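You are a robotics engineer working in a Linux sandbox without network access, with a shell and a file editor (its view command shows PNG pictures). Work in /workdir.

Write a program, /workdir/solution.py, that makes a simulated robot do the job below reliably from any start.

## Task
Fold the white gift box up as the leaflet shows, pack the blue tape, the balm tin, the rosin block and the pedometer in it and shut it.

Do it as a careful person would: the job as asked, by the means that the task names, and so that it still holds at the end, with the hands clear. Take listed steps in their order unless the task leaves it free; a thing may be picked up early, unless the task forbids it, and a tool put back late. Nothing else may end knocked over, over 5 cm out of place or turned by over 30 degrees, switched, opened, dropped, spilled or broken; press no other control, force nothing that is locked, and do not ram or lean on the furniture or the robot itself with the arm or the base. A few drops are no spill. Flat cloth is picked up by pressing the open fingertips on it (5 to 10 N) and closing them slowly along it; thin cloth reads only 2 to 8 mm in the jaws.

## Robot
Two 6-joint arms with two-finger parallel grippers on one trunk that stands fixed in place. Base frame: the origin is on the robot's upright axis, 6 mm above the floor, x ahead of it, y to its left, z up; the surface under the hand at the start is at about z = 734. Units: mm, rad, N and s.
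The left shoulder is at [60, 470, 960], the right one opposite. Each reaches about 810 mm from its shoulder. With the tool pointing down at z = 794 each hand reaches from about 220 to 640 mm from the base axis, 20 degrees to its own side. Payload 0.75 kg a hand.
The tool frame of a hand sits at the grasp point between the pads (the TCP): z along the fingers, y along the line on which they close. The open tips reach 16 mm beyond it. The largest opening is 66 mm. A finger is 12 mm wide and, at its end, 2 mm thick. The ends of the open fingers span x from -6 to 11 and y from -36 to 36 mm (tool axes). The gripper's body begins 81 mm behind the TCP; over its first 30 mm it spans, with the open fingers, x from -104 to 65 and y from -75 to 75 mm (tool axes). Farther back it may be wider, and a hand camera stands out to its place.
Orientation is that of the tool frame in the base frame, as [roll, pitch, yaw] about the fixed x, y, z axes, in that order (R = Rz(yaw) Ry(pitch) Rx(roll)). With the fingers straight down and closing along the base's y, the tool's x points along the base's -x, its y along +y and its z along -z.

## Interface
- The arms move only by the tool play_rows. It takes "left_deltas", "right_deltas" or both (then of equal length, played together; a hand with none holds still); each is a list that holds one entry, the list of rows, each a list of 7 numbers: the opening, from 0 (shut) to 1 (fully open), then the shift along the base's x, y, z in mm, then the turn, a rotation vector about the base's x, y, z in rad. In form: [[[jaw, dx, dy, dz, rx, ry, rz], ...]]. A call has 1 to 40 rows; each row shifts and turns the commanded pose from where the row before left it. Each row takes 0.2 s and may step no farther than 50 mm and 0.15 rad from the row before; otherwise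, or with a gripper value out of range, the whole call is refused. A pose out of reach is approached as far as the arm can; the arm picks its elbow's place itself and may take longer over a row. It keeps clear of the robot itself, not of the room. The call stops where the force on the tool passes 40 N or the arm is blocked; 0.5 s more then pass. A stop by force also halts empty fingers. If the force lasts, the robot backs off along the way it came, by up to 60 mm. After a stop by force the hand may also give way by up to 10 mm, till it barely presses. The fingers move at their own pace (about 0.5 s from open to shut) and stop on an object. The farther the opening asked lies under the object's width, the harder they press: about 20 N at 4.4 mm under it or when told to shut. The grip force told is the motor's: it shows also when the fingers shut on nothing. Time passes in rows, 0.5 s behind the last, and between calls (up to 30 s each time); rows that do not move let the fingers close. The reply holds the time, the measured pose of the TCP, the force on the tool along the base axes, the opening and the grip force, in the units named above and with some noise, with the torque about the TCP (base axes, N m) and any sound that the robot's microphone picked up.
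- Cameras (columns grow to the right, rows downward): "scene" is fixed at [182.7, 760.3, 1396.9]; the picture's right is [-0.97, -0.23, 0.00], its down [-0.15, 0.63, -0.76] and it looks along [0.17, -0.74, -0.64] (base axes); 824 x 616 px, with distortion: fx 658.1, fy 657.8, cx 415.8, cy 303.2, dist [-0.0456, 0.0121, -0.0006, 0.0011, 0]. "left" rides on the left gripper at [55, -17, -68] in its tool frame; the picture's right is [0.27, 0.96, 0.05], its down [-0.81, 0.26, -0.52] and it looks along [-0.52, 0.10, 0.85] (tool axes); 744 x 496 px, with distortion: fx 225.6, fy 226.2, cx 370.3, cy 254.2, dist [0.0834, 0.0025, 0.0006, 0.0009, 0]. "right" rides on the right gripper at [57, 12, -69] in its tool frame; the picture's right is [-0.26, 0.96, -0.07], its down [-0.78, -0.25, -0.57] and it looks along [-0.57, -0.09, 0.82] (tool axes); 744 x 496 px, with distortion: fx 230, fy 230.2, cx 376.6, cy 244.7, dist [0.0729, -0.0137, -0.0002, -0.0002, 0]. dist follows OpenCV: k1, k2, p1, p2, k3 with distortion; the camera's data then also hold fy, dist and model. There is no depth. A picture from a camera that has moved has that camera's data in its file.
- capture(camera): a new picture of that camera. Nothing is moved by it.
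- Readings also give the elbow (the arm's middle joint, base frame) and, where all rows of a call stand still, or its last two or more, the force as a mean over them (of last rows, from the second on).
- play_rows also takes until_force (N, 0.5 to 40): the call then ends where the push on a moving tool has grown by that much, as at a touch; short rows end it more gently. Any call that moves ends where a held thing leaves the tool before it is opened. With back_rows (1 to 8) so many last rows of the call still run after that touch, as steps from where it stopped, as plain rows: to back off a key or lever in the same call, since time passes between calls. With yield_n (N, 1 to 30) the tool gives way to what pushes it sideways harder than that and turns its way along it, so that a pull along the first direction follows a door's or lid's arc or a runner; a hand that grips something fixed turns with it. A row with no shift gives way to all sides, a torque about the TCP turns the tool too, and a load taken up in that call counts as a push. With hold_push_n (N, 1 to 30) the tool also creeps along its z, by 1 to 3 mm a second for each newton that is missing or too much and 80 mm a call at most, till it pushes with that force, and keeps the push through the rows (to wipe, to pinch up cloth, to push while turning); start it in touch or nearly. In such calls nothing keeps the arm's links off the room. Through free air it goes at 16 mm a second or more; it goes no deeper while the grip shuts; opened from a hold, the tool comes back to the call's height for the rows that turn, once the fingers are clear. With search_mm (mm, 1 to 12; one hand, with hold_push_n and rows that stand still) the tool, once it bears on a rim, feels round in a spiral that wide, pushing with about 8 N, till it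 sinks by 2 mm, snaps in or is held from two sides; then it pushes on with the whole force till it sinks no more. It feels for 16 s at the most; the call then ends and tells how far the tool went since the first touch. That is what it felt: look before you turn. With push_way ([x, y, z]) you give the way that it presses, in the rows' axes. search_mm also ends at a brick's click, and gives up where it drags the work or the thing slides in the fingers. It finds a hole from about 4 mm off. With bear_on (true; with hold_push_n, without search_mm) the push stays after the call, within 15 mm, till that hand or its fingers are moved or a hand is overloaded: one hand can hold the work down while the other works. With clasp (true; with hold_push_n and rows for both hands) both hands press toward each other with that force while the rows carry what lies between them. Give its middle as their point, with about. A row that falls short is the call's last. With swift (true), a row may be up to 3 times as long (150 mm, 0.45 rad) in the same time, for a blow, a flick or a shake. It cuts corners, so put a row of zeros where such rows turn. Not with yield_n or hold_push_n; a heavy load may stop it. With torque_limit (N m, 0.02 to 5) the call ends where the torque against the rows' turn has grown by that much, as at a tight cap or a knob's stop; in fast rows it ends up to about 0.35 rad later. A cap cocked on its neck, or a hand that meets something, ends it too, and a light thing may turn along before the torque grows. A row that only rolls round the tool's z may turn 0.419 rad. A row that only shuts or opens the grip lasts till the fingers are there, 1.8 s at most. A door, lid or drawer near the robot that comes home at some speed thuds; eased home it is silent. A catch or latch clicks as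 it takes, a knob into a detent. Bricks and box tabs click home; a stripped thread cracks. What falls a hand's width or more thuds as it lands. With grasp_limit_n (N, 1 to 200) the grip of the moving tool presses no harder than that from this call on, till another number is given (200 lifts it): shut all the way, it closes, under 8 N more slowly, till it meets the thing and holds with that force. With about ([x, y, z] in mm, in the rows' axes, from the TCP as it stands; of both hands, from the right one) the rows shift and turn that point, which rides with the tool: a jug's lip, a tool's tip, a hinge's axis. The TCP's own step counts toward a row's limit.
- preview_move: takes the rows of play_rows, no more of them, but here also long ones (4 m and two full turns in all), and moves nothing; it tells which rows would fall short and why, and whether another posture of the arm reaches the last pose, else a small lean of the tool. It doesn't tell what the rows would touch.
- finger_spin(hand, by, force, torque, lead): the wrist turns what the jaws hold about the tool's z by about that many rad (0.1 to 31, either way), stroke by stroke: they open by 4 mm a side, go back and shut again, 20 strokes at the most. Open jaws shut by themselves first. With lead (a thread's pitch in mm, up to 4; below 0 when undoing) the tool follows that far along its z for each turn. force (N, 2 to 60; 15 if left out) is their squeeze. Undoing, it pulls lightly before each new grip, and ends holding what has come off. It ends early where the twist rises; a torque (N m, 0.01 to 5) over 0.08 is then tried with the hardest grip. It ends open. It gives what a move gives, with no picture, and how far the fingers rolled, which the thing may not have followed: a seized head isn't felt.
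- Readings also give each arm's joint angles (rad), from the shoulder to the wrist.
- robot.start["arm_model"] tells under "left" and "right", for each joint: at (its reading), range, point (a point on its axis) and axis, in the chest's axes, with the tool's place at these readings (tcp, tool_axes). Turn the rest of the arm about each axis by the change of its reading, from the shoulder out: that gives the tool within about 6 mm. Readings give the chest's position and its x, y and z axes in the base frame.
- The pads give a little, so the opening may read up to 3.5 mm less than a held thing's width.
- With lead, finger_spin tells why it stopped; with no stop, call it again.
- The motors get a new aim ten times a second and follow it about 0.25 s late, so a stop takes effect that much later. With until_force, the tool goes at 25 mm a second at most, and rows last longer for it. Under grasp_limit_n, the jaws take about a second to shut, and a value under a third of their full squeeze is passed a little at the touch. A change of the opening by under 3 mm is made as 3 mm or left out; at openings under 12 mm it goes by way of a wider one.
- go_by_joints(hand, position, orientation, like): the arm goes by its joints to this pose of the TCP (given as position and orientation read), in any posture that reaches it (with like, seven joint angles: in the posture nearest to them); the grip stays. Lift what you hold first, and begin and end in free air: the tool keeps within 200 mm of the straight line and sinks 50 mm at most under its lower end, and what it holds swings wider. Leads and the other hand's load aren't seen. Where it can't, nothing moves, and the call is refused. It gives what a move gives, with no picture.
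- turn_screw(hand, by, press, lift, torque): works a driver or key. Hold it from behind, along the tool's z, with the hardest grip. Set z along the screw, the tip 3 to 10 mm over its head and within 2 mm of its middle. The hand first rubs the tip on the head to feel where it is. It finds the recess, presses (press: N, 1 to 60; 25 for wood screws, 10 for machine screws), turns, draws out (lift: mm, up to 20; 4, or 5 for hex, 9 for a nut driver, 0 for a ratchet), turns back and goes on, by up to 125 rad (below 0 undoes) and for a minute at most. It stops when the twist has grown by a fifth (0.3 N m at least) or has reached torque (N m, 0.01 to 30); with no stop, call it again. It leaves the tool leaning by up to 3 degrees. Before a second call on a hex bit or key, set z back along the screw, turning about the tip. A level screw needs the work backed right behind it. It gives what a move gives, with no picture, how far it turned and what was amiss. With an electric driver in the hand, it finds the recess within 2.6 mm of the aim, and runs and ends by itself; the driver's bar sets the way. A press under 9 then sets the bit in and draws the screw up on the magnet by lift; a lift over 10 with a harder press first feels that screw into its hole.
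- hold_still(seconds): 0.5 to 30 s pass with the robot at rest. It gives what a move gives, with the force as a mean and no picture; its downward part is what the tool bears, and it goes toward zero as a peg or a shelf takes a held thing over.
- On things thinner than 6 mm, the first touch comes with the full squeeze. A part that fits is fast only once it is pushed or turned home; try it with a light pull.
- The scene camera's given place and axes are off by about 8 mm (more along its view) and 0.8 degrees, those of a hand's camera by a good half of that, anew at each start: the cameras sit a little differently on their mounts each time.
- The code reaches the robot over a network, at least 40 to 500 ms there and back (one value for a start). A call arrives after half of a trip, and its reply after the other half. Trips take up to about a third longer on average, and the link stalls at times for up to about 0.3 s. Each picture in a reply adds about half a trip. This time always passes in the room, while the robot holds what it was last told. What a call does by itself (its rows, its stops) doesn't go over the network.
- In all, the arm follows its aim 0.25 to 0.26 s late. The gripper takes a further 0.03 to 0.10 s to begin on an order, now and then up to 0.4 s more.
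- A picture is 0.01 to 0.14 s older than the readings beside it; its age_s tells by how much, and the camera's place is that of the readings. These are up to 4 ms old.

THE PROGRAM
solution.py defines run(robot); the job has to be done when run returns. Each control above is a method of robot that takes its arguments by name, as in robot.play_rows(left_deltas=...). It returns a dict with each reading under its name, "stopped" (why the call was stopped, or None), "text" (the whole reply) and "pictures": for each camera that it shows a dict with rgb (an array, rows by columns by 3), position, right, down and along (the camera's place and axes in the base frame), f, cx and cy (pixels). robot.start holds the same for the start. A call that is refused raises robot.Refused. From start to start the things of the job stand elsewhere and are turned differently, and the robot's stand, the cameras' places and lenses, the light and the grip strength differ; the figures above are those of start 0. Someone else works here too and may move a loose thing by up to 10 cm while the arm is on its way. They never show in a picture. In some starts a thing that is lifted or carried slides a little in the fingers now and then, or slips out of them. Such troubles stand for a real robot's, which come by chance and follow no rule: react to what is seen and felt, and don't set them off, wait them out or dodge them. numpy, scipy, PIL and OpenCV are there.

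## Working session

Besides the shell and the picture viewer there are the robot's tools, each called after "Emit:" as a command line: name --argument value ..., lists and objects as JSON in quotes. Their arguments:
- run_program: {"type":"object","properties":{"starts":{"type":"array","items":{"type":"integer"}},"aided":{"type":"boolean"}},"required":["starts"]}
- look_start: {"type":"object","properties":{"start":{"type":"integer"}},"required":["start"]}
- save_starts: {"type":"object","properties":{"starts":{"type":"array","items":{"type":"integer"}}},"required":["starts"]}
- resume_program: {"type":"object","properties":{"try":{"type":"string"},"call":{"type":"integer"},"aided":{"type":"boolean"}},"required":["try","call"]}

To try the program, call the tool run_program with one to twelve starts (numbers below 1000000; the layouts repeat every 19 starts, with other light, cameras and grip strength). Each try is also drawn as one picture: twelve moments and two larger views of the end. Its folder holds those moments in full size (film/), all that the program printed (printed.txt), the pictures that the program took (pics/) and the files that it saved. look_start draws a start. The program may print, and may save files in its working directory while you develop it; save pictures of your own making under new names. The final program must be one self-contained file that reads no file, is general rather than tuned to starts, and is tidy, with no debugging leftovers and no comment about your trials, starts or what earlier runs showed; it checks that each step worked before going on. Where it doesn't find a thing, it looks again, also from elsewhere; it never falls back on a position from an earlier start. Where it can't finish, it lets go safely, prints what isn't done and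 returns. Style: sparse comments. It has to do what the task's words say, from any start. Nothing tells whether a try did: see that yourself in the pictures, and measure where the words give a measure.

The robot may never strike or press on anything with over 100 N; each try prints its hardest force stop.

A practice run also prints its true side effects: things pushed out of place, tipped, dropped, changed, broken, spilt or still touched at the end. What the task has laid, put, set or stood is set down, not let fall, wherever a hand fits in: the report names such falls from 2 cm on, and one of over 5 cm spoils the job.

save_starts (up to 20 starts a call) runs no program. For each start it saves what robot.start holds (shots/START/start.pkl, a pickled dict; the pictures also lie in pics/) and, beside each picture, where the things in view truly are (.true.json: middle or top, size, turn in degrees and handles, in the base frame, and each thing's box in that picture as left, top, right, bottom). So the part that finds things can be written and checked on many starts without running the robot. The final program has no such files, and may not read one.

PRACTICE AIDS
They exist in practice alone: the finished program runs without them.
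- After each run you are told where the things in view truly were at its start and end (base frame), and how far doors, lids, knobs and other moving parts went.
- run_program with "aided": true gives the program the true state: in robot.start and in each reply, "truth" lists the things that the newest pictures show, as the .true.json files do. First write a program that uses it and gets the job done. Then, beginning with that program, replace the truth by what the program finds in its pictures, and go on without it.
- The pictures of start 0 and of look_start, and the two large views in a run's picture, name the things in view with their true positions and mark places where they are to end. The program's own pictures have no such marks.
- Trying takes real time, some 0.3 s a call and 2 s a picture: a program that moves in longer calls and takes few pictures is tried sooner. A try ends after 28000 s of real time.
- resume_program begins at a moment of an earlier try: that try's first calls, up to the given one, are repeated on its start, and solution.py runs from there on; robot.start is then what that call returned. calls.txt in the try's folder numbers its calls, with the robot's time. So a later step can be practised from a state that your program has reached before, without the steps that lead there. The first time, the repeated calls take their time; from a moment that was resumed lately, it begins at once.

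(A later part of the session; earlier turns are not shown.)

View /workdir/tmp/leaf.png

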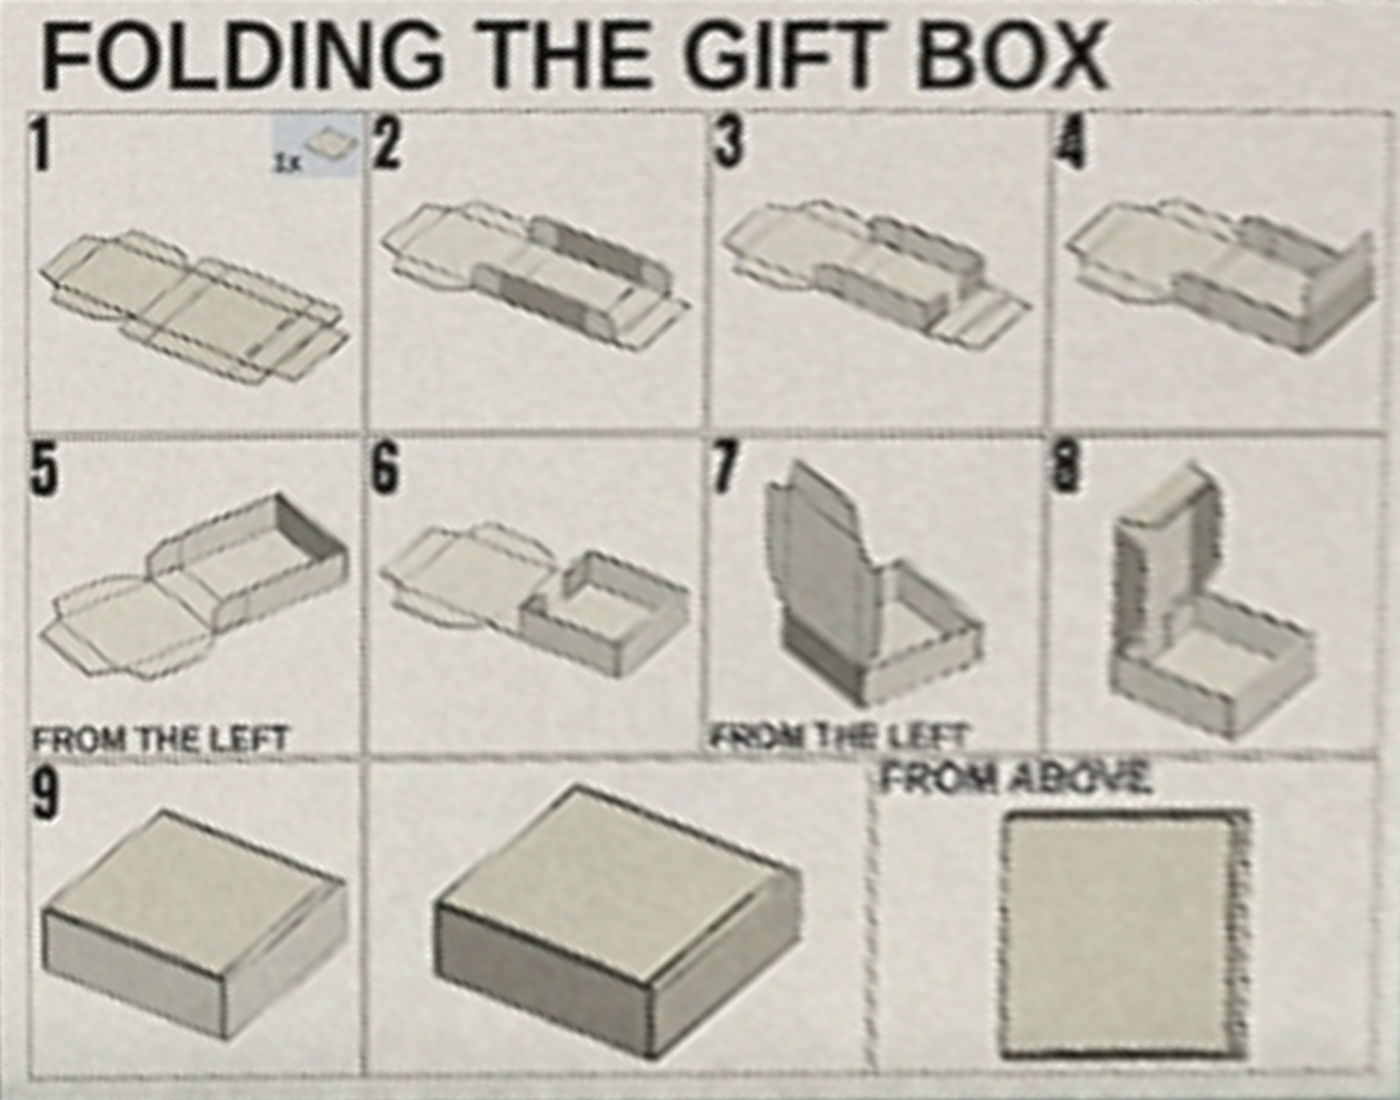

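Emit:
look_start --start 9

```text
t: 0.0
left_position: [330.0, 128.7, 988.2]
left_orientation: [3.131, -0.009, 3.142]
left_wrist_force: [-0.1, 0.4, -0.1]
left_torque: [0.03, 0.0, -0.01]
left_width: 66.0
left_finger_force: 0.0
left_joint angles: [0.902, 0.283, 0.0, 1.433, 0.0, 1.44, 0.901]
left_elbow: [146.9, 359.0, 1230.9]
right_position: [333.6, -119.6, 1053.7]
right_orientation: [-3.129, -0.007, 3.142]
right_wrist_force: [0.4, -0.3, 0.0]
right_torque: [-0.01, 0.03, 0.02]
right_width: 66.0
right_finger_force: 0.0
right_joint angles: [0.908, 0.311, 0.0, 1.175, 0.0, 1.672, 0.908]
right_elbow: [151.0, -353.0, 1227.0]
chest position: [-0.1, -0.0, 959.9]
chest axes: [[1.0, 0.0, 0.0], [0.0, 1.0, 0.0], [0.0, 0.0, 1.0]]
pictures: runs/002_start9/pics/000_scene.png, runs/002_start9/pics/000_right.png, runs/002_start9/pics/000_left.png
```

```bash
cd /workdir; cat > solution.py <<'E'
import numpy as np, pickle
from scipy.spatial.transform import Rotation as Rot
def run(robot):
    s=robot.start
    print(s.get('truth'))
    r=robot.play_rows(left_deltas=[[[1,10,12,0,0,0,0]]*10])
    print(r['text']); print(r.keys(), r['pictures'].keys())
    for i in range(3):
        r=robot.play_rows(left_deltas=[[[1,0,0,0,0,0,0]]*2])
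        print(r['t'],r['left_position'],r['left_orientation'],r['left_wrist_force'])
    r=robot.capture(camera='left'); print(r['text'], r.keys())
    for d in ([0,15,0],[0,0,-8],[0,-15,0],[0,-12,0]):
        r=robot.play_rows(left_deltas=[[[1,*d,0,0,0]]*10])
        print(r['t'],r['left_position'],r['left_orientation'],r['left_wrist_force'])
        r=robot.capture(camera='left')
        for t in r['truth']:
            if 'lid' in t['name'] or 'tuck' in t['name'] or 'right back' in t['name']: print(t)
    r=robot.play_rows(left_deltas=[[[0,0,0,0,0,0,0]]*2])
    print(r['t'],r['left_position'],r['left_orientation'],r['left_wrist_force'],r['left_width'])
    r=robot.capture(camera='left')
    r=robot.capture(camera='scene')
    r=robot.preview_move(left_deltas=[[[0,400,0,0,0,0,0]]*2]); print(r)
E
```

```text
(no output)
```

Emit:
run_program --starts '[9]' --aided true

```text
start 9: the program ran to its end; ended at 21 s after 17 calls; force stops 0; side effects: none; picture: runs/003_start9/film.png
truly, at the start (base frame, mm): white gift box middle [429.0, 254.0, 751.0], turned 0.0 degrees; blue tape middle [442.0, -130.0, 763.0], turned -52.0 degrees; white gift box inside top [429.0, 255.0, 752.0], turned 0.0 degrees; balm tin middle [513.0, -124.0, 763.0], turned 15.0 degrees; rosin block middle [498.0, -207.0, 763.0], turned 172.0 degrees; pedometer middle [568.0, -216.0, 762.0], turned 77.0 degrees; white gift box left front ear middle [324.0, 141.0, 751.0], turned to -0.0 degrees (shut 90.0, open 0.0); white gift box front wall middle [429.0, 143.0, 751.0], turned to -0.0 degrees (shut 90.0, open 0.0); white gift box wall top middle [429.0, 116.0, 751.0], turned to -0.0 degrees (shut 90.0, open 0.0); white gift box inner wall middle [429.0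, 89.0, 751.0], turned to 0.0 degrees (shut 90.0, open 0.0); white gift box left side middle [324.0, 254.0, 751.0], turned to 0.0 degrees (shut 90.0, open 0.0); white gift box right front ear middle [535.0, 141.0, 751.0], turned to -0.0 degrees (shut 90.0, open 0.0); white gift box left back ear middle [324.0, 364.0, 751.0], turned to 0.0 degrees (shut 90.0, open 0.0); white gift box right side middle [535.0, 254.0, 751.0], turned to 0.0 degrees (shut 90.0, open 0.0); white gift box back wall middle [429.0, 365.0, 751.0], turned to -0.0 degrees (shut 90.0, open 0.0); gift goods tray middle [508.0, -170.0, 754.0], turned -162.0 degrees
truly, at the end (base frame, mm): white gift box middle [429.0, 254.0, 751.0], turned 0.0 degrees; blue tape middle [442.0, -130.0, 763.0], turned -52.0 degrees; white gift box inside top [429.0, 255.0, 752.0], turned 0.0 degrees; balm tin middle [513.0, -124.0, 763.0], turned 15.0 degrees; rosin block middle [498.0, -207.0, 763.0], turned 172.0 degrees; pedometer middle [568.0, -216.0, 762.0], turned 77.0 degrees; white gift box front wall middle [429.0, 143.0, 751.0], turned to -0.0 degrees (shut 90.0, open 0.0); white gift box wall top middle [429.0, 116.0, 751.0], turned to -0.0 degrees (shut 90.0, open 0.0); white gift box inner wall middle [429.0, 89.0, 751.0], turned to 0.0 degrees (shut 90.0, open 0.0); white gift box right front ear middle [535.0, 141.0, 751.0], turned to -0.0 degrees (shut 90.0, open 0.0); white gift box left front ear middle [324.0, 141.0, 751.0], turned to -0.0 degrees (shut 90.0, open 0.0); white gift box right side middle [535.0, 254.0, 751.0], turned to 0.0 degrees (shut 90.0, open 0.0); white gift box left side middle [324.0, 254.0, 751.0], turned to 0.0 degrees (shut 90.0, open 0.0); white gift box back wall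 middle [429.0, 365.0, 751.0], turned to -0.0 degrees (shut 90.0, open 0.0); white gift box right back ear middle [535.0, 364.0, 751.0], turned to 0.0 degrees (shut 90.0, open 0.0); white gift box left back ear middle [324.0, 364.0, 751.0], turned to 0.0 degrees (shut 90.0, open 0.0)
truly, parts that move: white gift box left front ear turns from 90 (shut) to 0 (open) degrees: -0 at the start, -0 to -0 on the way, -0 at the end; white gift box front wall turns from 90 (shut) to 0 (open) degrees: -0 at the start, -0 to -0 on the way, -0 at the end; white gift box wall top turns from 90 (shut) to 0 (open) degrees: -0 at the start, -0 to -0 on the way, -0 at the end; white gift box inner wall turns from 90 (shut) to 0 (open) degrees: 0 at the start, 0 to 0 on the way, 0 at the end; white gift box left side turns from 90 (shut) to 0 (open) degrees: 0 at the start, 0 to 0 on the way, 0 at the end; white gift box right front ear turns from 90 (shut) to 0 (open) degrees: -0 at the start, -0 to -0 on the way, -0 at the end; white gift box left back ear turns from 90 (shut) to 0 (open) degrees: 0 at the start, 0 to 0 on the way, 0 at the end; white gift box right side turns from 90 (shut) to 0 (open) degrees: 0 at the start, 0 to 0 on the way, 0 at the end
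'yaw': 0.0}, {'name': 'balm tin', 'centre': [513.0, -124.0, 763.0], 'size': [49.0, 49.0, 20.0], 'yaw': 15.0, 'tilt': 0, 'foot_top_z': [753.0, 773.0]}, {'name': 'rosin block', 'centre': [498.0, -207.0, 763.0], 'size': [45.0, 55.0, 20.0], 'yaw': 172.0, 'tilt': 0, 'foot_top_z': [753.0, 773.0]}, {'name': 'pedometer', 'centre': [568.0, -216.0, 762.0], 'size': [40.0, 54.0, 18.0], 'yaw': 77.0, 'tilt': 0, 'foot_top_z': [753.0, 771.0]}, {'name': 'white gift box front wall', 'centre': [429.0, 143.0, 751.0], 'moves': 'turns', 'axis': [-1.0, 0.0, 0.0], 'pivot': [429.0, 167.0, 751.0], 'now': -0.0, 'shut_open': [90.0, 0.0]}, {'name': 'white gift box wall top', 'centre': [429.0, 116.0, 751.0], 'moves': 'turns', 'axis': [-1.0, 0.0, 0.0], 'pivot': [429.0, 119.0, 751.0], 'now': -0.0, 'shut_open': [90.0, 0.0]}, {'name': 'white gift box inner wall', 'centre': [429.0, 89.0, 751.0], 'handles': [[429.0, 73.0, 751.0]], 'moves': 'turns', 'axis': [-1.0, 0.0, 0.0], 'pivot': [429.0, 112.0, 751.0], 'now': 0.0, 'shut_open': [90.0, 0.0]}, {'name': 'white gift box right front ear', 'centre': [535.0, 141.0, 751.0], 'handles': [[530.0, 118.0, 751.0]], 'moves': 'turns', 'axis': [-1.0, 0.0, 0.0], 'pivot': [535.0, 170.0, 751.0], 'now': -0.0, 'shut_open': [90.0, 0.0]}, {'name': 'white gift box left front ear', 'centre': [324.0, 141.0, 751.0], 'handles': [[333.0, 119.0, 751.0]], 'moves': 'turns', 'axis': [-1.0, 0.0, 0.0], 'pivot': [323.0, 171.0, 751.0], 'now': -0.0, 'shut_open': [90.0, 0.0]}, {'name': 'white gift box right side', 'centre': [535.0, 254.0, 751.0], 'moves': 'turns', 'axis': [0.0, -1.0, 0.0], 'pivot': [511.0, 254.0, 751.0], 'now': 0.0, 'shut_open': [90.0, 0.0]}, {'name': 'white gift box left side', 'centre': [324.0, 254.0, 751.0], 'moves': 'turns', 'axis': [0.0, 1.0, 0.0], 'pivot': [348.0, 254.0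, 751.0], 'now': 0.0, 'shut_open': [90.0, 0.0]}, {'name': 'white gift box back wall', 'centre': [429.0, 365.0, 751.0], 'moves': 'turns', 'axis': [1.0, 0.0, 0.0], 'pivot': [429.0, 340.0, 751.0], 'now': -0.0, 'shut_open': [90.0, 0.0]}, {'name': 'white gift box right back ear', 'centre': [535.0, 364.0, 751.0], 'handles': [[531.0, 384.0, 751.0]], 'moves': 'turns', 'axis': [1.0, 0.0, 0.0], 'pivot': [536.0, 337.0, 751.0], 'now': 0.0, 'shut_open': [90.0, 0.0]}, {'name': 'white gift box left back ear', 'centre': [324.0, 364.0, 751.0], 'handles': [[334.0, 385.0, 751.0]], 'moves': 'turns', 'axis': [1.0, 0.0, 0.0], 'pivot': [323.0, 337.0, 751.0], 'now': 0.0, 'shut_open': [90.0, 0.0]}], 'pictures': {}}
```

```bash
cd /workdir; ls runs/003_start9 runs/003_start9/*/; cut -c1-700 runs/003_start9/printed.txt; cat runs/003_start9/calls.txt
```

```text
runs/003_start9:
calls.txt
film
film.png
pics
printed.txt
solution.py

runs/003_start9/film/:
00_0s.png
01_0s.png
02_6s.png
03_6s.png
04_12s.png
05_12s.png
06_18s.png
07_18s.png
08_20s.png
09_20s.png
10_21s.png
11_21s.png

runs/003_start9/pics/:
000_left.json
000_left.png
000_right.json
000_right.png
000_scene.json
000_scene.png
006_left.json
006_left.png
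008_left.json
008_left.png
011_left.json
011_left.png
013_left.json
013_left.png
016_left.json
016_left.png
018_left.json
018_left.png
019_scene.json
019_scene.png
[{'name': 'white gift box', 'centre': [429.0, 254.0, 751.0], 'size': [163.0, 173.0, 3.0], 'yaw': 0.0, 'tilt': 0, 'foot_top_z': [749.0, 752.0]}, {'name': 'blue tape', 'centre': [442.0, -130.0, 763.0], 'size': [46.0, 44.0, 20.0], 'yaw': -52.0, 'tilt': 0, 'foot_top_z': [753.0, 773.0]}, {'name': 'white gift box inside', 'top': [429.0, 255.0, 752.0], 'size': [136.0, 136.0], 'yaw': 0.0}, {'name': 'balm tin', 'centre': [513.0, -124.0, 763.0], 'size': [49.0, 49.0, 20.0], 'yaw': 15.0, 'tilt': 0, 'foot_top_z': [753.0, 773.0]}, {'name': 'rosin block', 'centre': [498.0, -207.0, 763.0], 'size': [45.0, 55.0, 20.0], 'yaw': 172.0, 'tilt': 0, 'foot_top_z': [753.0, 773.0]}, {'name': 'pedometer', 'centre': [56
t: 2.6
left_position: [427.7, 248.4, 985.1]
left_orientation: [3.129, -0.023, -3.142]
left_wrist_force: [-8.1, 5.2, -7.2]
left_torque: [-0.08, -0.27, 0.03]
left_width: 66.0
left_finger_force: 0.0
left_joint angles: [0.543, 0.274, 0.0, 1.457, 0.002, 1.436, 0.541]
left_elbow: [179.1, 398.9, 1233.2]
right_position: [333.5, -119.7, 1053.7]
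right_orientation: [-3.129, -0.009, 3.142]
right_wrist_force: [-5.1, -6.5, -6.8]
right_torque: [0.2, -0.21, -0.03]
right_width: 66.0
right_finger_force: 0.0
right_joint angles: [0.908, 0.311, 0.0, 1.175, 0.0, 1.672, 0.908]
right_elbow: [151.0, -353.0, 1227.0]
left joints allow a turn about the tool's z of: [3.491, -2.443]
chest position: [-0.1, -0.0, 959.9]
chest axes: [[1.0, 0.0, 0.0], [0.0, 1.0, 0.0], [0.0, 0.0, 1.0]]
dict_keys(['stopped', 'text', 't', 'left_position', 'left_orientation', 'left_wrist_force', 'left_torque', 'left_width', 'left_finger_force', 'left_joint angles', 'left_elbow', 'right_position', 'right_orientation', 'right_wrist_force', 'right_torque', 'right_width', 'right_finger_force', 'right_joint angles', 'right_elbow', "left joints allow a turn about the tool's z of", 'chest position', 'chest axes', 'truth', 'pictures']) dict_keys([])
3.8 [427.9, 248.7, 985.2] [3.129, -0.023, -3.142] [-9.0, 5.0, -6.2]
4.8 [427.9, 248.7, 985.2] [3.129, -0.023, -3.142] [-8.1, 3.9, -5.9]
6.0 [427.9, 248.7, 985.2] [3.129, -0.023, -3.142] [-9.3, 4.5, -6.0]
taken dict_keys(['stopped', 'text', 'taken', 'truth', 'pictures'])
8.9 [430.8, 397.7, 984.1] [3.136, -0.035, 3.141] [14.2, -1.9, 2.9]
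{'name': 'white gift box lid', 'centre': [429.0, 470.0, 751.0], 'moves': 'turns', 'axis': [1.0, 0.0, 0.0], 'pivot': [429.0, 388.0, 751.0], 'now': 0.0, 'shut_open': [90.0, 0.0]}
{'name': 'white gift box right back ear', 'centre': [535.0, 364.0, 751.0], 'handles': [[531.0, 384.0, 751.0]], 'moves': 'turns', 'axis': [1.0, 0.0, 0.0], 'pivot': [536.0, 337.0, 751.0], 'now': 0.0, 'shut_open': [90.0, 0.0]}
{'name': 'white gift box right lid wing', 'centre': [525.0, 473.0, 751.0], 'handles': [[538.0, 484.0, 751.0]], 'moves': 'turns', 'axis': [0.0, -1.0, 0.0], 'pivot': [506.0, 470.0, 751.0], 'now': 0.0, 'shut_open': [90.0, 0.0]}
{'name': 'white gift box left lid wing', 'centre': [334.0, 473.0, 751.0], 'handles': [[320.0, 484.0, 751.0]], 'moves': 'turns', 'axis': [0.0, 1.0, 0.0], 'pivot': [352.0, 470.0, 751.0], 'now': 0.0, 'shut_open': [90.0, 0.0]}
{'name': 'white gift box lid flap', 'centre': [429.0, 571.0, 751.0], 'handles': [[429.0, 583.0, 751.0]], 'moves': 'turns', 'axis': [1.0, 0.0, 0.0], 'pivot': [429.0, 551.0, 751.0], 'now': 0.0, 'shut_open': [90.0, 0.0]}
11.9 [430.2, 398.6, 916.0] [-3.14, -0.002, 3.14] [2.7, -0.4, 5.7]
{'name': 'white gift box lid', 'centre': [429.0, 470.0, 751.0], 'moves': 'turns', 'axis': [1.0, 0.0, 0.0], 'pivot': [429.0, 388.0, 751.0], 'now': 0.0, 'shut_open': [90.0, 0.0]}
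{'name': 'white gift box right back ear', 'centre': [535.0, 364.0, 751.0], 'handles': [[531.0, 384.0, 751.0]], 'moves': 'turns', 'axis': [1.0, 0.0, 0.0], 'pivot': [536.0, 337.0, 751.0], 'now': 0.0, 'shut_open': [90.0, 0.0]}
{'name': 'white gift box right lid wing', 'centre': [525.0, 473.0, 751.0], 'handles': [[538.0, 484.0, 751.0]], 'moves': 'turns', 'axis': [0.0, -1.0, 0.0], 'pivot': [506.0, 470.0, 751.0], 'now': 0.0, 'shut_open': [90.0, 0.0]}
{'name': 'white gift box left lid wing', 'centre': [334.0, 473.0, 751.0], 'handles': [[320.0, 484.0, 751.0]], 'moves': 'turns', 'axis': [0.0, 1.0, 0.0], 'pivot': [352.0, 470.0, 751.0], 'now': 0.0, 'shut_open': [90.0, 0.0]}
{'name': 'white gift box lid flap', 'centre': [429.0, 571.0, 751.0], 'handles': [[429.0, 583.0, 751.0]], 'moves': 'turns', 'axis': [1.0, 0.0, 0.0], 'pivot': [429.0, 551.0, 751.0], 'now': 0.0, 'shut_open': [90.0, 0.0]}
14.9 [428.1, 251.4, 911.0] [3.14, -0.011, 3.14] [-13.8, 8.0, -1.7]
{'name': 'white gift box right back ear', 'centre': [535.0, 364.0, 751.0], 'handles': [[531.0, 384.0, 751.0]], 'moves': 'turns', 'axis': [1.0, 0.0, 0.0], 'pivot': [536.0, 337.0, 751.0], 'now': 0.0, 'shut_open': [90.0, 0.0]}
17.9 [428.8, 130.7, 909.4] [3.137, -0.011, 3.14] [-13.9, 12.9, -2.7]
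{'name': 'white gift box right back ear', 'centre': [535.0, 364.0, 751.0], 'handles': [[531.0, 384.0, 751.0]], 'moves': 'turns', 'axis': [1.0, 0.0, 0.0], 'pivot': [536.0, 337.0, 751.0], 'now': 0.0, 'shut_open': [90.0, 0.0]}
19.7 [428.5, 130.0, 909.5] [3.135, -0.009, 3.14] [-9.8, 9.7, -1.3] 0.0
{'stopped': None, 'text': 'left hand would fall short: row 1, 2 (row 1: the arm is stretched; short by 295.0 mm and 0.0 rad; no clear posture reaches the last pose from here)', 'left hand would fall short': 'row 1, 2 (row 1: the arm is stretched; short by 295.0 mm and 0.0 rad; no clear posture reaches the last pose from here)', 'truth': [{'name': 'white gift box', 'centre': [429.0, 254.0, 751.0], 'size': [163.0, 173.0, 3.0], 'yaw': 0.0, 'tilt': 0, 'foot_top_z': [749.0, 752.0]}, {'name': 'blue tape', 'centre': [442.0, -130.0, 763.0], 'size': [46.0, 44.0, 20.0], 'yaw': -52.0, 'tilt': 0, 'foot_top_z': [753.0, 773.0]}, {'name': 'white gift box inside', 'top': [429.0, 255.0, 752.0], 'size': [136.
1 2.6 s play_rows
2 3.8 s play_rows
3 4.8 s play_rows
4 6.0 s play_rows
5 6.1 s capture
6 8.9 s play_rows
7 9.1 s capture
8 11.9 s play_rows
9 12.1 s capture
10 14.9 s play_rows
11 15.1 s capture
12 17.9 s play_rows
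13 18.1 s capture
14 19.7 s play_rows
15 19.9 s capture
16 20.2 s capture
17 20.5 s preview_move
```

View /workdir/runs/003_start9/film.png

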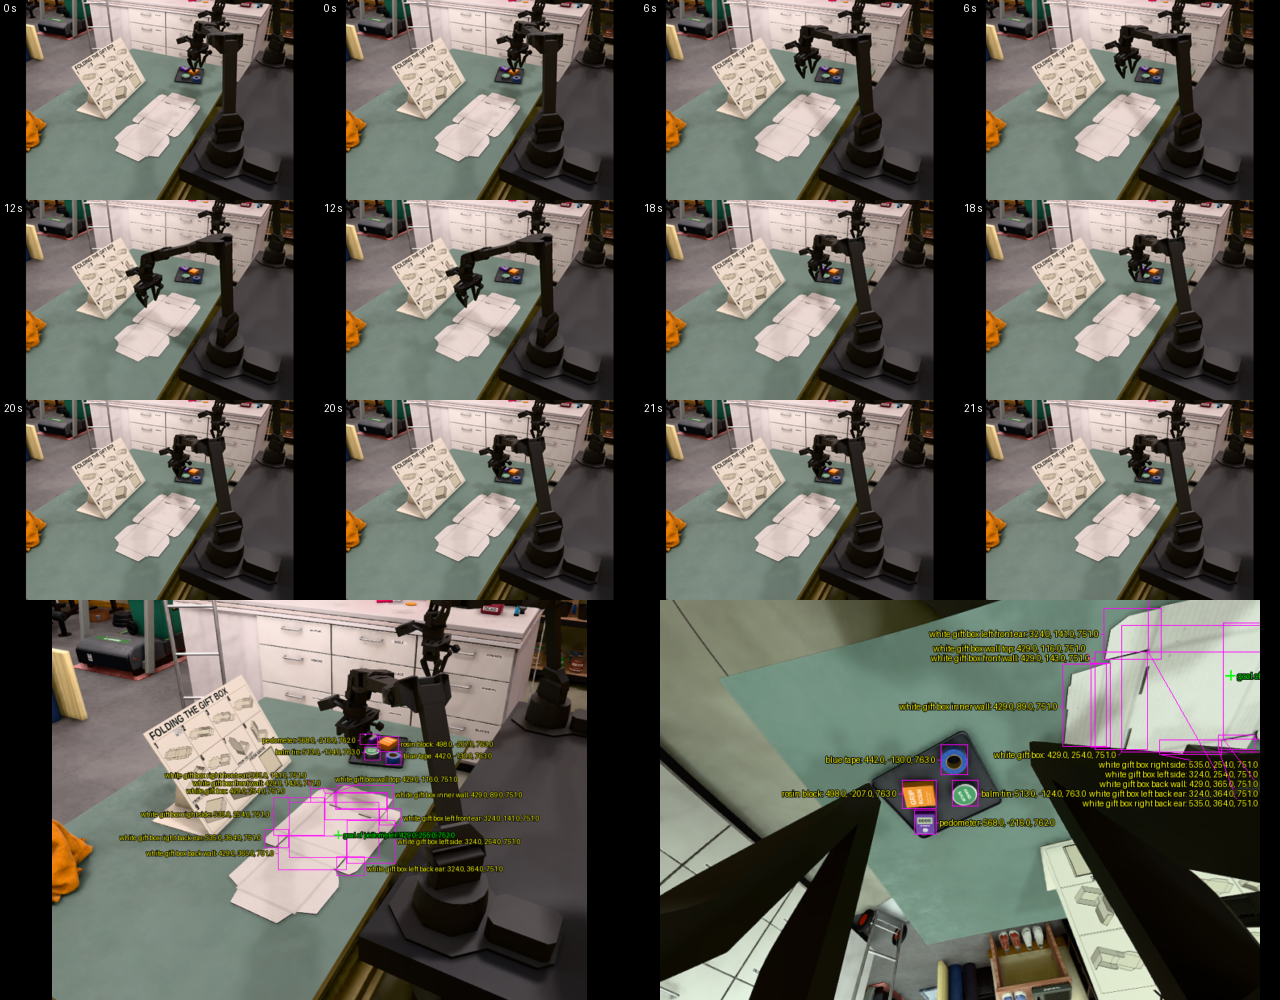

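```bash
cd /workdir; cat > tmp/mont.py <<'E'
import cv2, numpy as np, sys
out=sys.argv[1]; cols=int(sys.argv[2]); sc=float(sys.argv[3]); fs=sys.argv[4:]
ims=[cv2.imread(f) for f in fs]
H=max(i.shape[0] for i in ims); W=max(i.shape[1] for i in ims)
o=[]
for f,i in zip(fs,ims):
    c=np.zeros((H,W,3),np.uint8); c[:i.shape[0],:i.shape[1]]=i
    c=cv2.resize(c,None,fx=sc,fy=sc,interpolation=cv2.INTER_AREA)
    cv2.putText(c,f.split('/')[-1][:-4],(3,15),0,0.5,(0,0,255),1); o.append(c)
while len(o)%cols: o.append(o[0]*0)
cv2.imwrite(out,np.vstack([np.hstack(o[i:i+cols]) for i in range(0,len(o),cols)]))
E
python3 tmp/mont.py tmp/m.png 2 1 runs/003_start9/pics/0{06,11,13,18}_left.png
```

```text
(no output)
```

View /workdir/tmp/m.png

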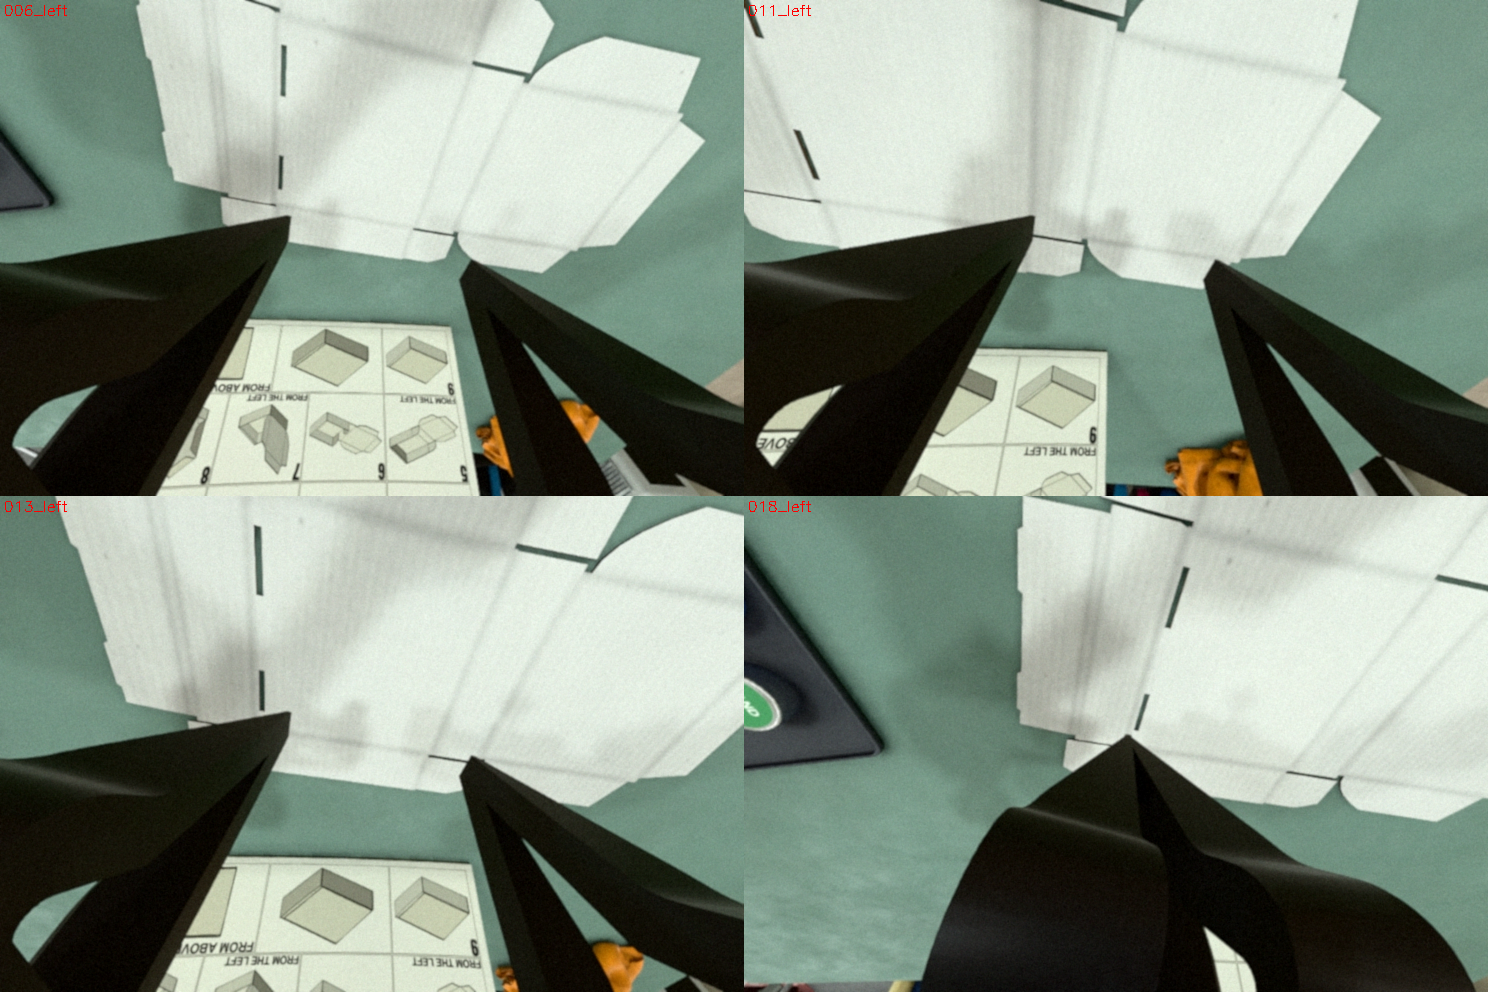

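```bash
cd /workdir; mkdir -p dev; cat > dev/util.py <<'E'
import numpy as np, cv2, json, pickle, glob, os
from scipy.spatial.transform import Rotation as Rot
def loadpic(path):
    p=json.load(open(path[:-4]+'.json')); p={k:(np.array(v) if isinstance(v,list) else v) for k,v in p.items()}
    p['rgb']=cv2.imread(path)[...,::-1].copy(); return p
def K(p): return np.array([[p['f'],0,p['cx']],[0,p['fy'],p['cy']],[0,0,1.]])
def truth(s):
    T={}
    for c in ['scene','left','right']:
        for t in json.load(open(f'/workdir/shots/{s}/pics/000_{c}.true.json'))['things']: T[t['name']]=t
    return T
E
cat > tmp/r.py <<'E'
import sys; sys.path.insert(0,'dev')
from util import *
p=loadpic('runs/003_start9/pics/006_left.png')
R=np.stack([p['right'],p['down'],p['along']]); 
sc=2.8
ys,xs=np.meshgrid(np.arange(-210,360,1/sc),np.arange(-150,150,1/sc))
out=[]
for p,c,yaw in [(p,[429.4,253.6,752],0),(loadpic('shots/0/pics/000_scene.png'),[390.4,56.7,737],-13.5)]:
    R=np.stack([p['right'],p['down'],p['along']]); 
    P=np.stack([xs,ys,0*xs],-1).reshape(-1,3)@Rot.from_euler('z',yaw,degrees=True).as_matrix().T+c
    uv=cv2.projectPoints((P-p['position'])@R.T,np.zeros(3),np.zeros(3),K(p),p['dist'])[0].reshape(*xs.shape,2).astype(np.float32)
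    im=cv2.remap(p['rgb'],uv[...,0],uv[...,1],cv2.INTER_CUBIC)[...,::-1].copy()
    for y in [-141.5,-134.5,-86.5,86.5,134.5,297.5]: 
        u=int((y+210)*sc); im[::8,u]=(0,0,255)
    for x in [-81.5,81.5,-129.5,129.5]: 
        u=int((x+150)*sc); im[u,::8]=(0,0,255)
    out.append(im)
cv2.imwrite('tmp/m.png',np.vstack(out))
E
python3 tmp/r.py
```

```text
(no output)
```

View /workdir/tmp/m.png

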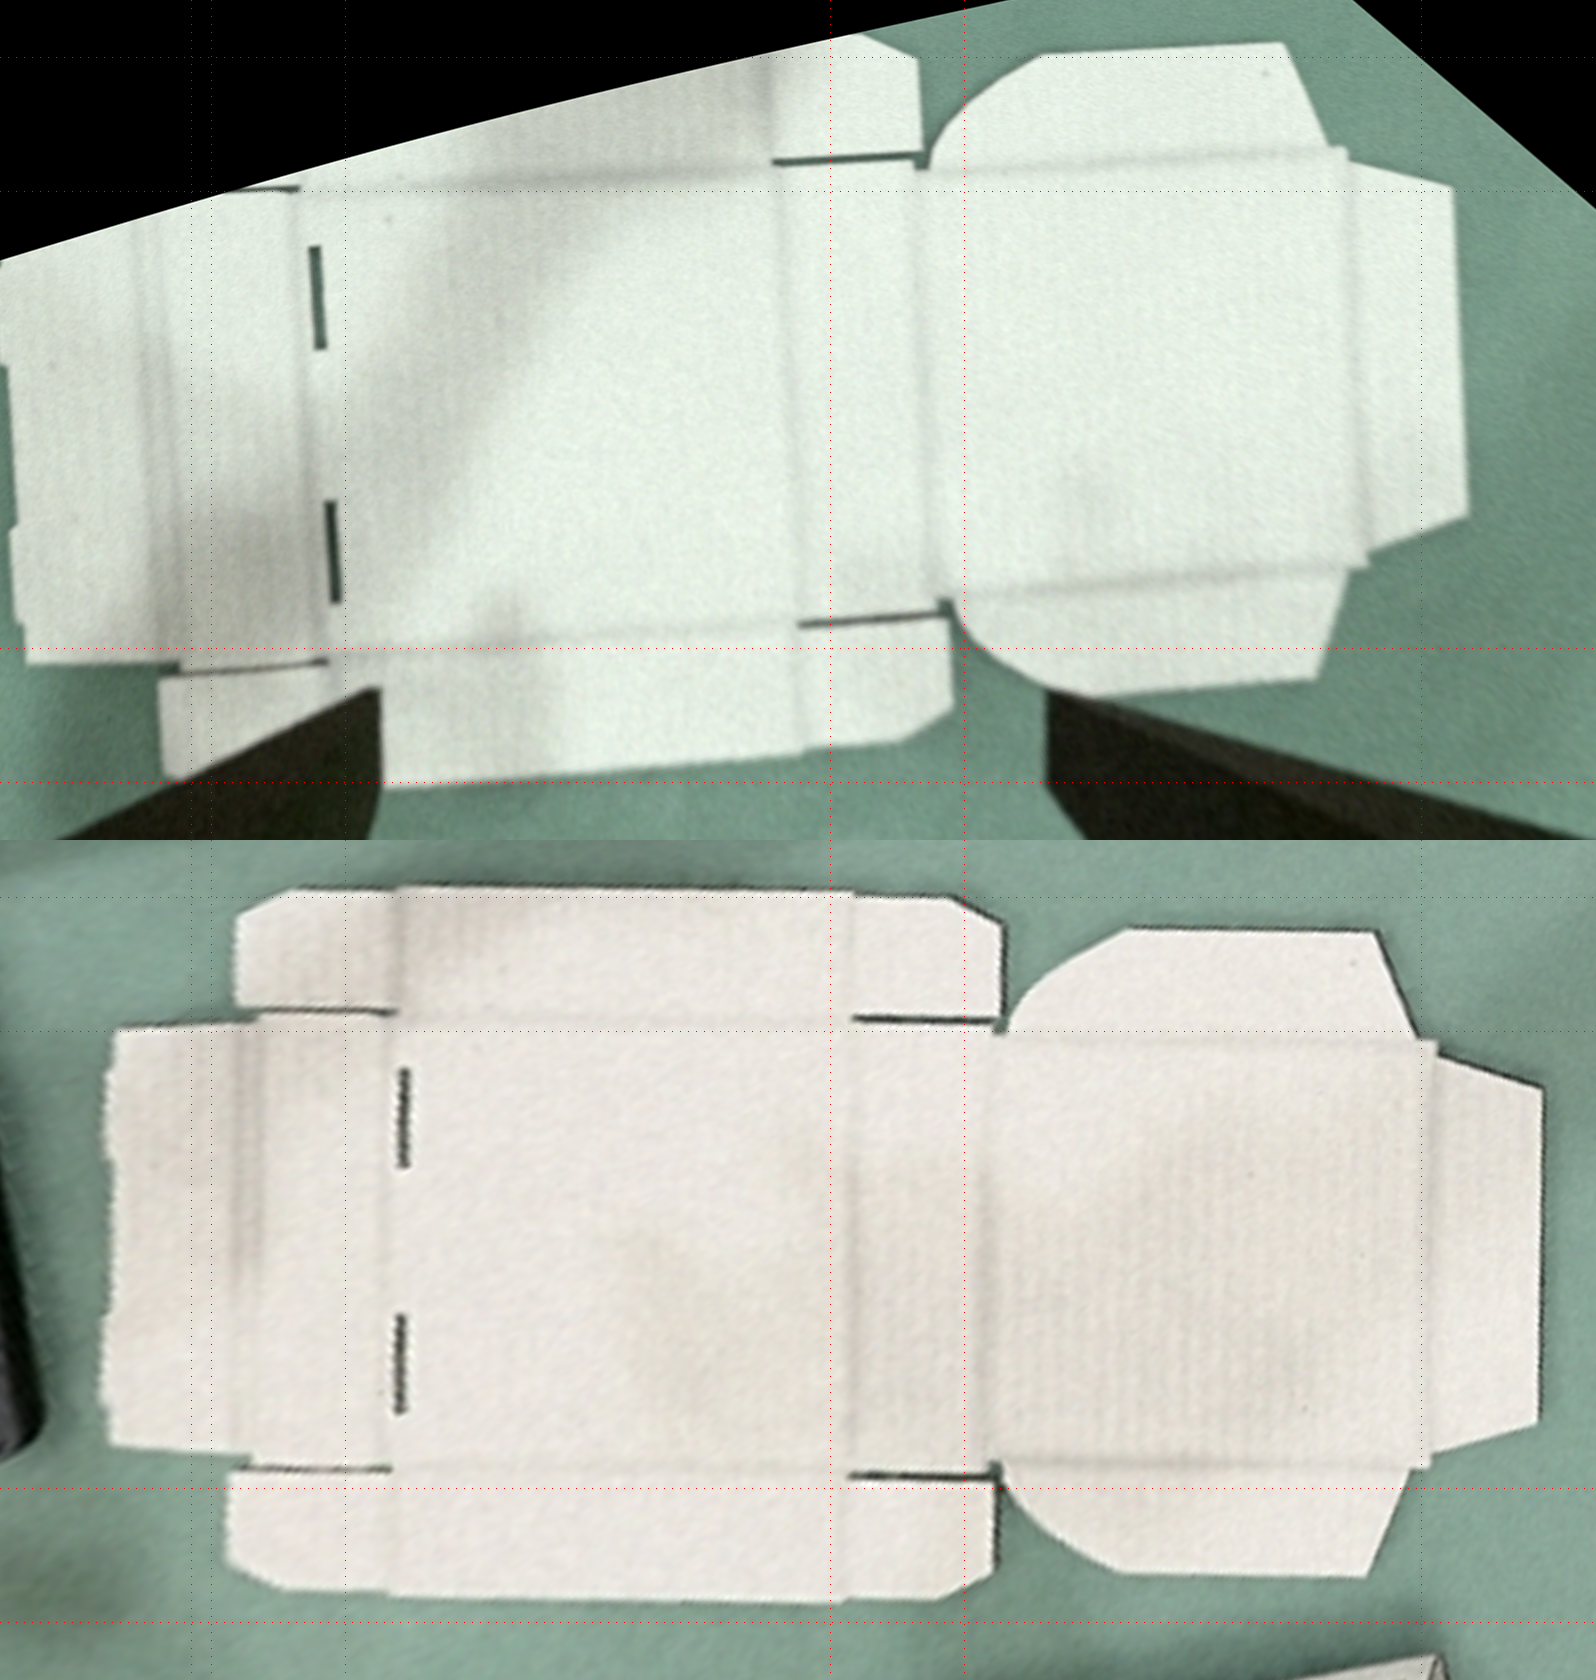

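```bash
cd /workdir; cat > tmp/r.py <<'E'
import sys; sys.path.insert(0,'dev')
from util import *
from scipy.optimize import least_squares
from scipy.ndimage import map_coordinates
half=np.array([(0,-186.5),(28,-186.5),(30,-189.5),(62,-189.5),(64,-186.5),(77,-186.5),(79.5,-141.5),(79.5,-134.5),(83.5,-134.5),(83.5,-142),(119,-142),(128,-123),(128,-83),(129.5,-83),(129.5,83),(128,83),(128,119),(119,138),(84,138),(84,134.5),(77,134.5),(77,139.5),(87,143),(97,152),(107,166),(115,182),(115,275),(77,290),(77,297.5),(72,297.5),(61,336),(0,336)],float)
slot=np.array([(28,-81),(28,-77.5),(64,-77.5),(64,-81)],float)
def segs(half,slot):
    S=[(half[i],half[i+1]) for i in range(len(half)-1)]+[(slot[i],slot[(i+1)%4]) for i in range(4)]
    S=np.array(S); M=S[:,::-1]*[-1,1]
    return np.concatenate([S,M])
S0=segs(half,slot); idx=[];ts=[]
for i,(a,b) in enumerate(S0):
    L=np.linalg.norm(b-a); n=int(L/2)
    for t in (np.arange(n)+.5)/max(n,1):
        if min(t,1-t)*L>1.2: idx.append(i); ts.append(t)
idx=np.array(idx); ts=np.array(ts)[:,None]
def pts(h,s):
    S=segs(h,s); P=S[idx,0]*(1-ts)+S[idx,1]*ts; d=S[idx,1]-S[idx,0]; d/=np.linalg.norm(d,axis=1)[:,None]
    z=np.zeros((len(P),1)); return np.hstack([P,z]),np.hstack([d,z])
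def proj(p,x,P): return cv2.projectPoints(P,x[:3],x[3:],K(p),p['dist'])[0][:,0]
def match(p,x,h,s,rad):
    P,d=pts(h,s); uv=proj(p,x,P); t=proj(p,x,P+d*.1)-uv; t/=np.linalg.norm(t,axis=1)[:,None]
    n=np.stack([-t[:,1],t[:,0]],1); o=proj(p,x,P+np.cross(d,[0,0,1])*.1)-uv; n*=np.sign((n*o).sum(1))[:,None]
    k=np.arange(-rad,rad+.01,.25); q=uv[:,None]+n[:,None]*k[None,:,None]
    g=p['g']; v=map_coordinates(g,[q[...,1],q[...,0]],order=1,cval=np.nan)
    gr=(v[:,:-4]-v[:,4:]); ok=np.isfinite(gr).all(1)&(v.min(1)>35); gr=np.nan_to_num(gr)
    j=gr.argmax(1); ok&=(gr.max(1)>10)&(j>0)&(j<gr.shape[1]-1)
    Pc=P@Rot.from_rotvec(x[:3]).as_matrix().T+x[3:]; ok&=Pc[:,2]>0.4*np.linalg.norm(Pc,axis=1)
    return ok,uv+n*k[j+2][:,None],n
V=[]
for f,c,yaw in [(f'runs/003_start9/pics/0{n}_left.png',[429.4-10,253.6-12,752],3) for n in ['06','08','11','13','16']]+[('shots/0/pics/000_scene.png',[390.4-3,56.7+12,737],-14.5)]:
    p=loadpic(f); p['g']=cv2.GaussianBlur(p['rgb'][...,0].astype(np.float32),(0,0),.6)
    R=np.stack([p['right'],p['down'],p['along']]); Rb=Rot.from_euler('z',yaw,degrees=True).as_matrix()
    x=np.r_[Rot.from_matrix(R@Rb).as_rotvec(),R@(c-p['position'])]
    for rad in [14,10,6,4,3,3]:
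        ok,m,n=match(p,x,half,slot,rad); P,_=pts(half,slot)
        r=least_squares(lambda x:((proj(p,x,P[ok])-m[ok])*n[ok]).sum(1),x,loss='cauchy',f_scale=rad/5,x_scale=[.003]*3+[1]*3); x=r.x
    print(f,ok.sum(),np.median(abs(r.fun))); V.append([p,x])
h0=half.copy(); s0=slot.copy()
for it in range(3):
    M=[match(p,x,half,slot,2.5) for p,x in V]
    def res(z):
        h=z[:half.size].reshape(-1,2); s=z[half.size:half.size+8].reshape(-1,2); X=z[half.size+8:].reshape(-1,6); P,_=pts(h,s)
        return np.concatenate([((proj(p,x,P[ok])-m[ok])*n[ok]).sum(1) for (p,_),x,(ok,m,n) in zip(V,X,M)]+[(h-h0).ravel()*.1,(s-s0).ravel()*.1,h[[0,-1],0]*10])
    r=least_squares(res,np.concatenate([half.ravel(),slot.ravel()]+[x for p,x in V]),loss='soft_l1',f_scale=.4,x_scale='jac',max_nfev=15)
    z=r.x; half=z[:half.size].reshape(-1,2); slot=z[half.size:half.size+8].reshape(-1,2)
    for v,x in zip(V,z[half.size+8:].reshape(-1,6)): v[1]=x
    print(np.median(abs(r.fun)))
print(half.round(1).tolist(),slot.round(1).tolist())
sc=2.8
ys,xs=np.meshgrid(np.arange(-210,360,1/sc),np.arange(-150,150,1/sc)); out=[]
for p,x in [V[0],V[3],V[5]]:
    uv=proj(p,x,np.stack([xs,ys,0*xs],-1).reshape(-1,3)).reshape(*xs.shape,2).astype(np.float32)
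    im=cv2.remap(p['rgb'],uv[...,0],uv[...,1],cv2.INTER_CUBIC)[...,::-1].copy()
    g=im[...,2].astype(float)
    pr=g[int(130*sc):int(170*sc)].mean(0); pr=cv2.GaussianBlur(pr[None],(0,0),2)[0]-cv2.GaussianBlur(pr[None],(0,0),8)[0]
    print([round(ys[0,int((y+207)*sc)+pr[int((y+207)*sc):int((y+213)*sc)].argmin()],1) for y in [-141.5,-134.5,-86.5,86.5,134.5,297.5]])
    for a,b,cs in [(-40,60,[-81.5,81.5]),(170,270,[-77,77])]:
        pr=g[:,int((210+a)*sc):int((210+b)*sc)].mean(1); pr=cv2.GaussianBlur(pr[None],(0,0),2)[0]-cv2.GaussianBlur(pr[None],(0,0),8)[0]
        print([round(xs[int((y+147)*sc)+pr[int((y+147)*sc):int((y+153)*sc)].argmin(),0],1) for y in cs])
    for a,b in segs(half,slot): cv2.line(im,*[(int((q[1]+210)*sc),int((q[0]+150)*sc)) for q in (a,b)],(0,0,255),1)
    out.append(im)
cv2.imwrite('tmp/m.png',np.vstack([out[0][:420],out[1][:420]]))
E
python3 tmp/r.py
python3 - <<'E'
import sys; sys.path.insert(0,'/workdir/dev')
from util import *
from collections import defaultdict
D=defaultdict(list)
for s in range(19):
    T=truth(s); c=np.array(T['white gift box']['centre']); 
    ms=[t for t in T.values() if 'pivot' in t]
    a=T.get('white gift box back wall'); b=T.get('white gift box inner wall')
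    if not(a and b): continue
    d=np.array(a['centre'])+a['pivot']-b['centre']-np.array(b['pivot']); yaw=np.arctan2(-d[0],d[1]); R=Rot.from_euler('z',yaw).as_matrix()
    for t in ms:
        D[t['name']].append(np.r_[R.T@(t['pivot']-c),R.T@(t['centre']-c)])
    D['z'].append(np.array(T['white gift box']['foot_top_z']+T['blue tape']['foot_top_z']+T.get('gift goods tray',T['white gift box'])['foot_top_z'][:1])-c[2])
for k,v in D.items(): print(k,len(v),np.mean(v,0).round(1))
E
```

```text
runs/003_start9/pics/006_left.png 528 0.2612353055196838
runs/003_start9/pics/008_left.png 453 0.26168670814693556
runs/003_start9/pics/011_left.png 315 0.26112346810589915
runs/003_start9/pics/013_left.png 375 0.24708811236703407
runs/003_start9/pics/016_left.png 357 0.46453240924248124
shots/0/pics/000_scene.png 773 0.24958564241342815
0.15696639603962242
0.2018789094507252
0.22628939880709745
[[0.0, -186.6], [27.1, -186.7], [29.1, -189.7], [60.2, -189.7], [62.2, -186.4], [75.6, -186.7], [78.4, -141.5], [78.6, -134.5], [84.3, -134.5], [84.3, -142.7], [117.3, -142.8], [127.3, -122.2], [127.1, -83.0], [129.1, -83.0], [129.1, 83.0], [127.2, 83.0], [127.2, 118.3], [117.1, 138.3], [84.4, 138.4], [84.4, 134.8], [77.5, 134.8], [77.4, 140.3], [86.0, 142.5], [97.2, 151.1], [107.8, 167.1], [116.6, 184.0], [116.7, 274.7], [77.7, 290.1], [77.6, 296.8], [72.0, 297.3], [60.4, 336.4], [0.0, 336.4]] [[26.5, -81.7], [26.6, -77.5], [62.8, -77.6], [62.6, -81.6]]
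[np.float64(-140.7), np.float64(-132.9), np.float64(-86.4), np.float64(85.7), np.float64(133.9), np.float64(296.1)]
[np.float64(-81.4), np.float64(81.1)]
[np.float64(-76.4), np.float64(76.4)]
[np.float64(-140.7), np.float64(-132.9), np.float64(-86.8), np.float64(85.7), np.float64(133.6), np.float64(296.1)]
[np.float64(-80.4), np.float64(81.1)]
[np.float64(-76.1), np.float64(76.4)]
[np.float64(-140.7), np.float64(-132.5), np.float64(-86.8), np.float64(86.1), np.float64(133.9), np.float64(296.1)]
[np.float64(-81.8), np.float64(81.1)]
[np.float64(-76.8), np.float64(76.4)]
white gift box left front ear 19 [-106.3  -83.1    0.  -105.5 -112.4    0. ]
white gift box front wall 19 [-1.000e-01 -8.660e+01  0.000e+00 -1.000e-01 -1.108e+02  0.000e+00]
white gift box left side 19 [-8.140e+01  0.000e+00  0.000e+00 -1.056e+02  1.000e-01  0.000e+00]
white gift box wall top 19 [-1.000e-01 -1.346e+02  0.000e+00  0.000e+00 -1.382e+02  0.000e+00]
white gift box inner wall 19 [   0.  -141.5    0.    -0.  -165.1    0. ]
white gift box right front ear 17 [ 106.1  -83.1    0.   105.6 -112.6    0. ]
white gift box left back ear 14 [-106.2   83.2    0.  -105.4  110.2    0. ]
white gift box right side 18 [ 8.160e+01  1.000e-01  0.000e+00  1.056e+02 -1.000e-01  0.000e+00]
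white gift box back wall 19 [ -0.   86.6   0.    0.  110.8   0. ]
z 19 [-1.6  1.4  2.4 22.4 -1.6]
white gift box right back ear 5 [106.2  83.3   0.  105.6 110.2   0. ]
white gift box left lid wing 3 [-77.6 216.6   0.  -96.1 219.8   0. ]
white gift box lid 1 [ 1.000e-01  1.342e+02  0.000e+00 -3.000e-01  2.160e+02  0.000e+00]
```

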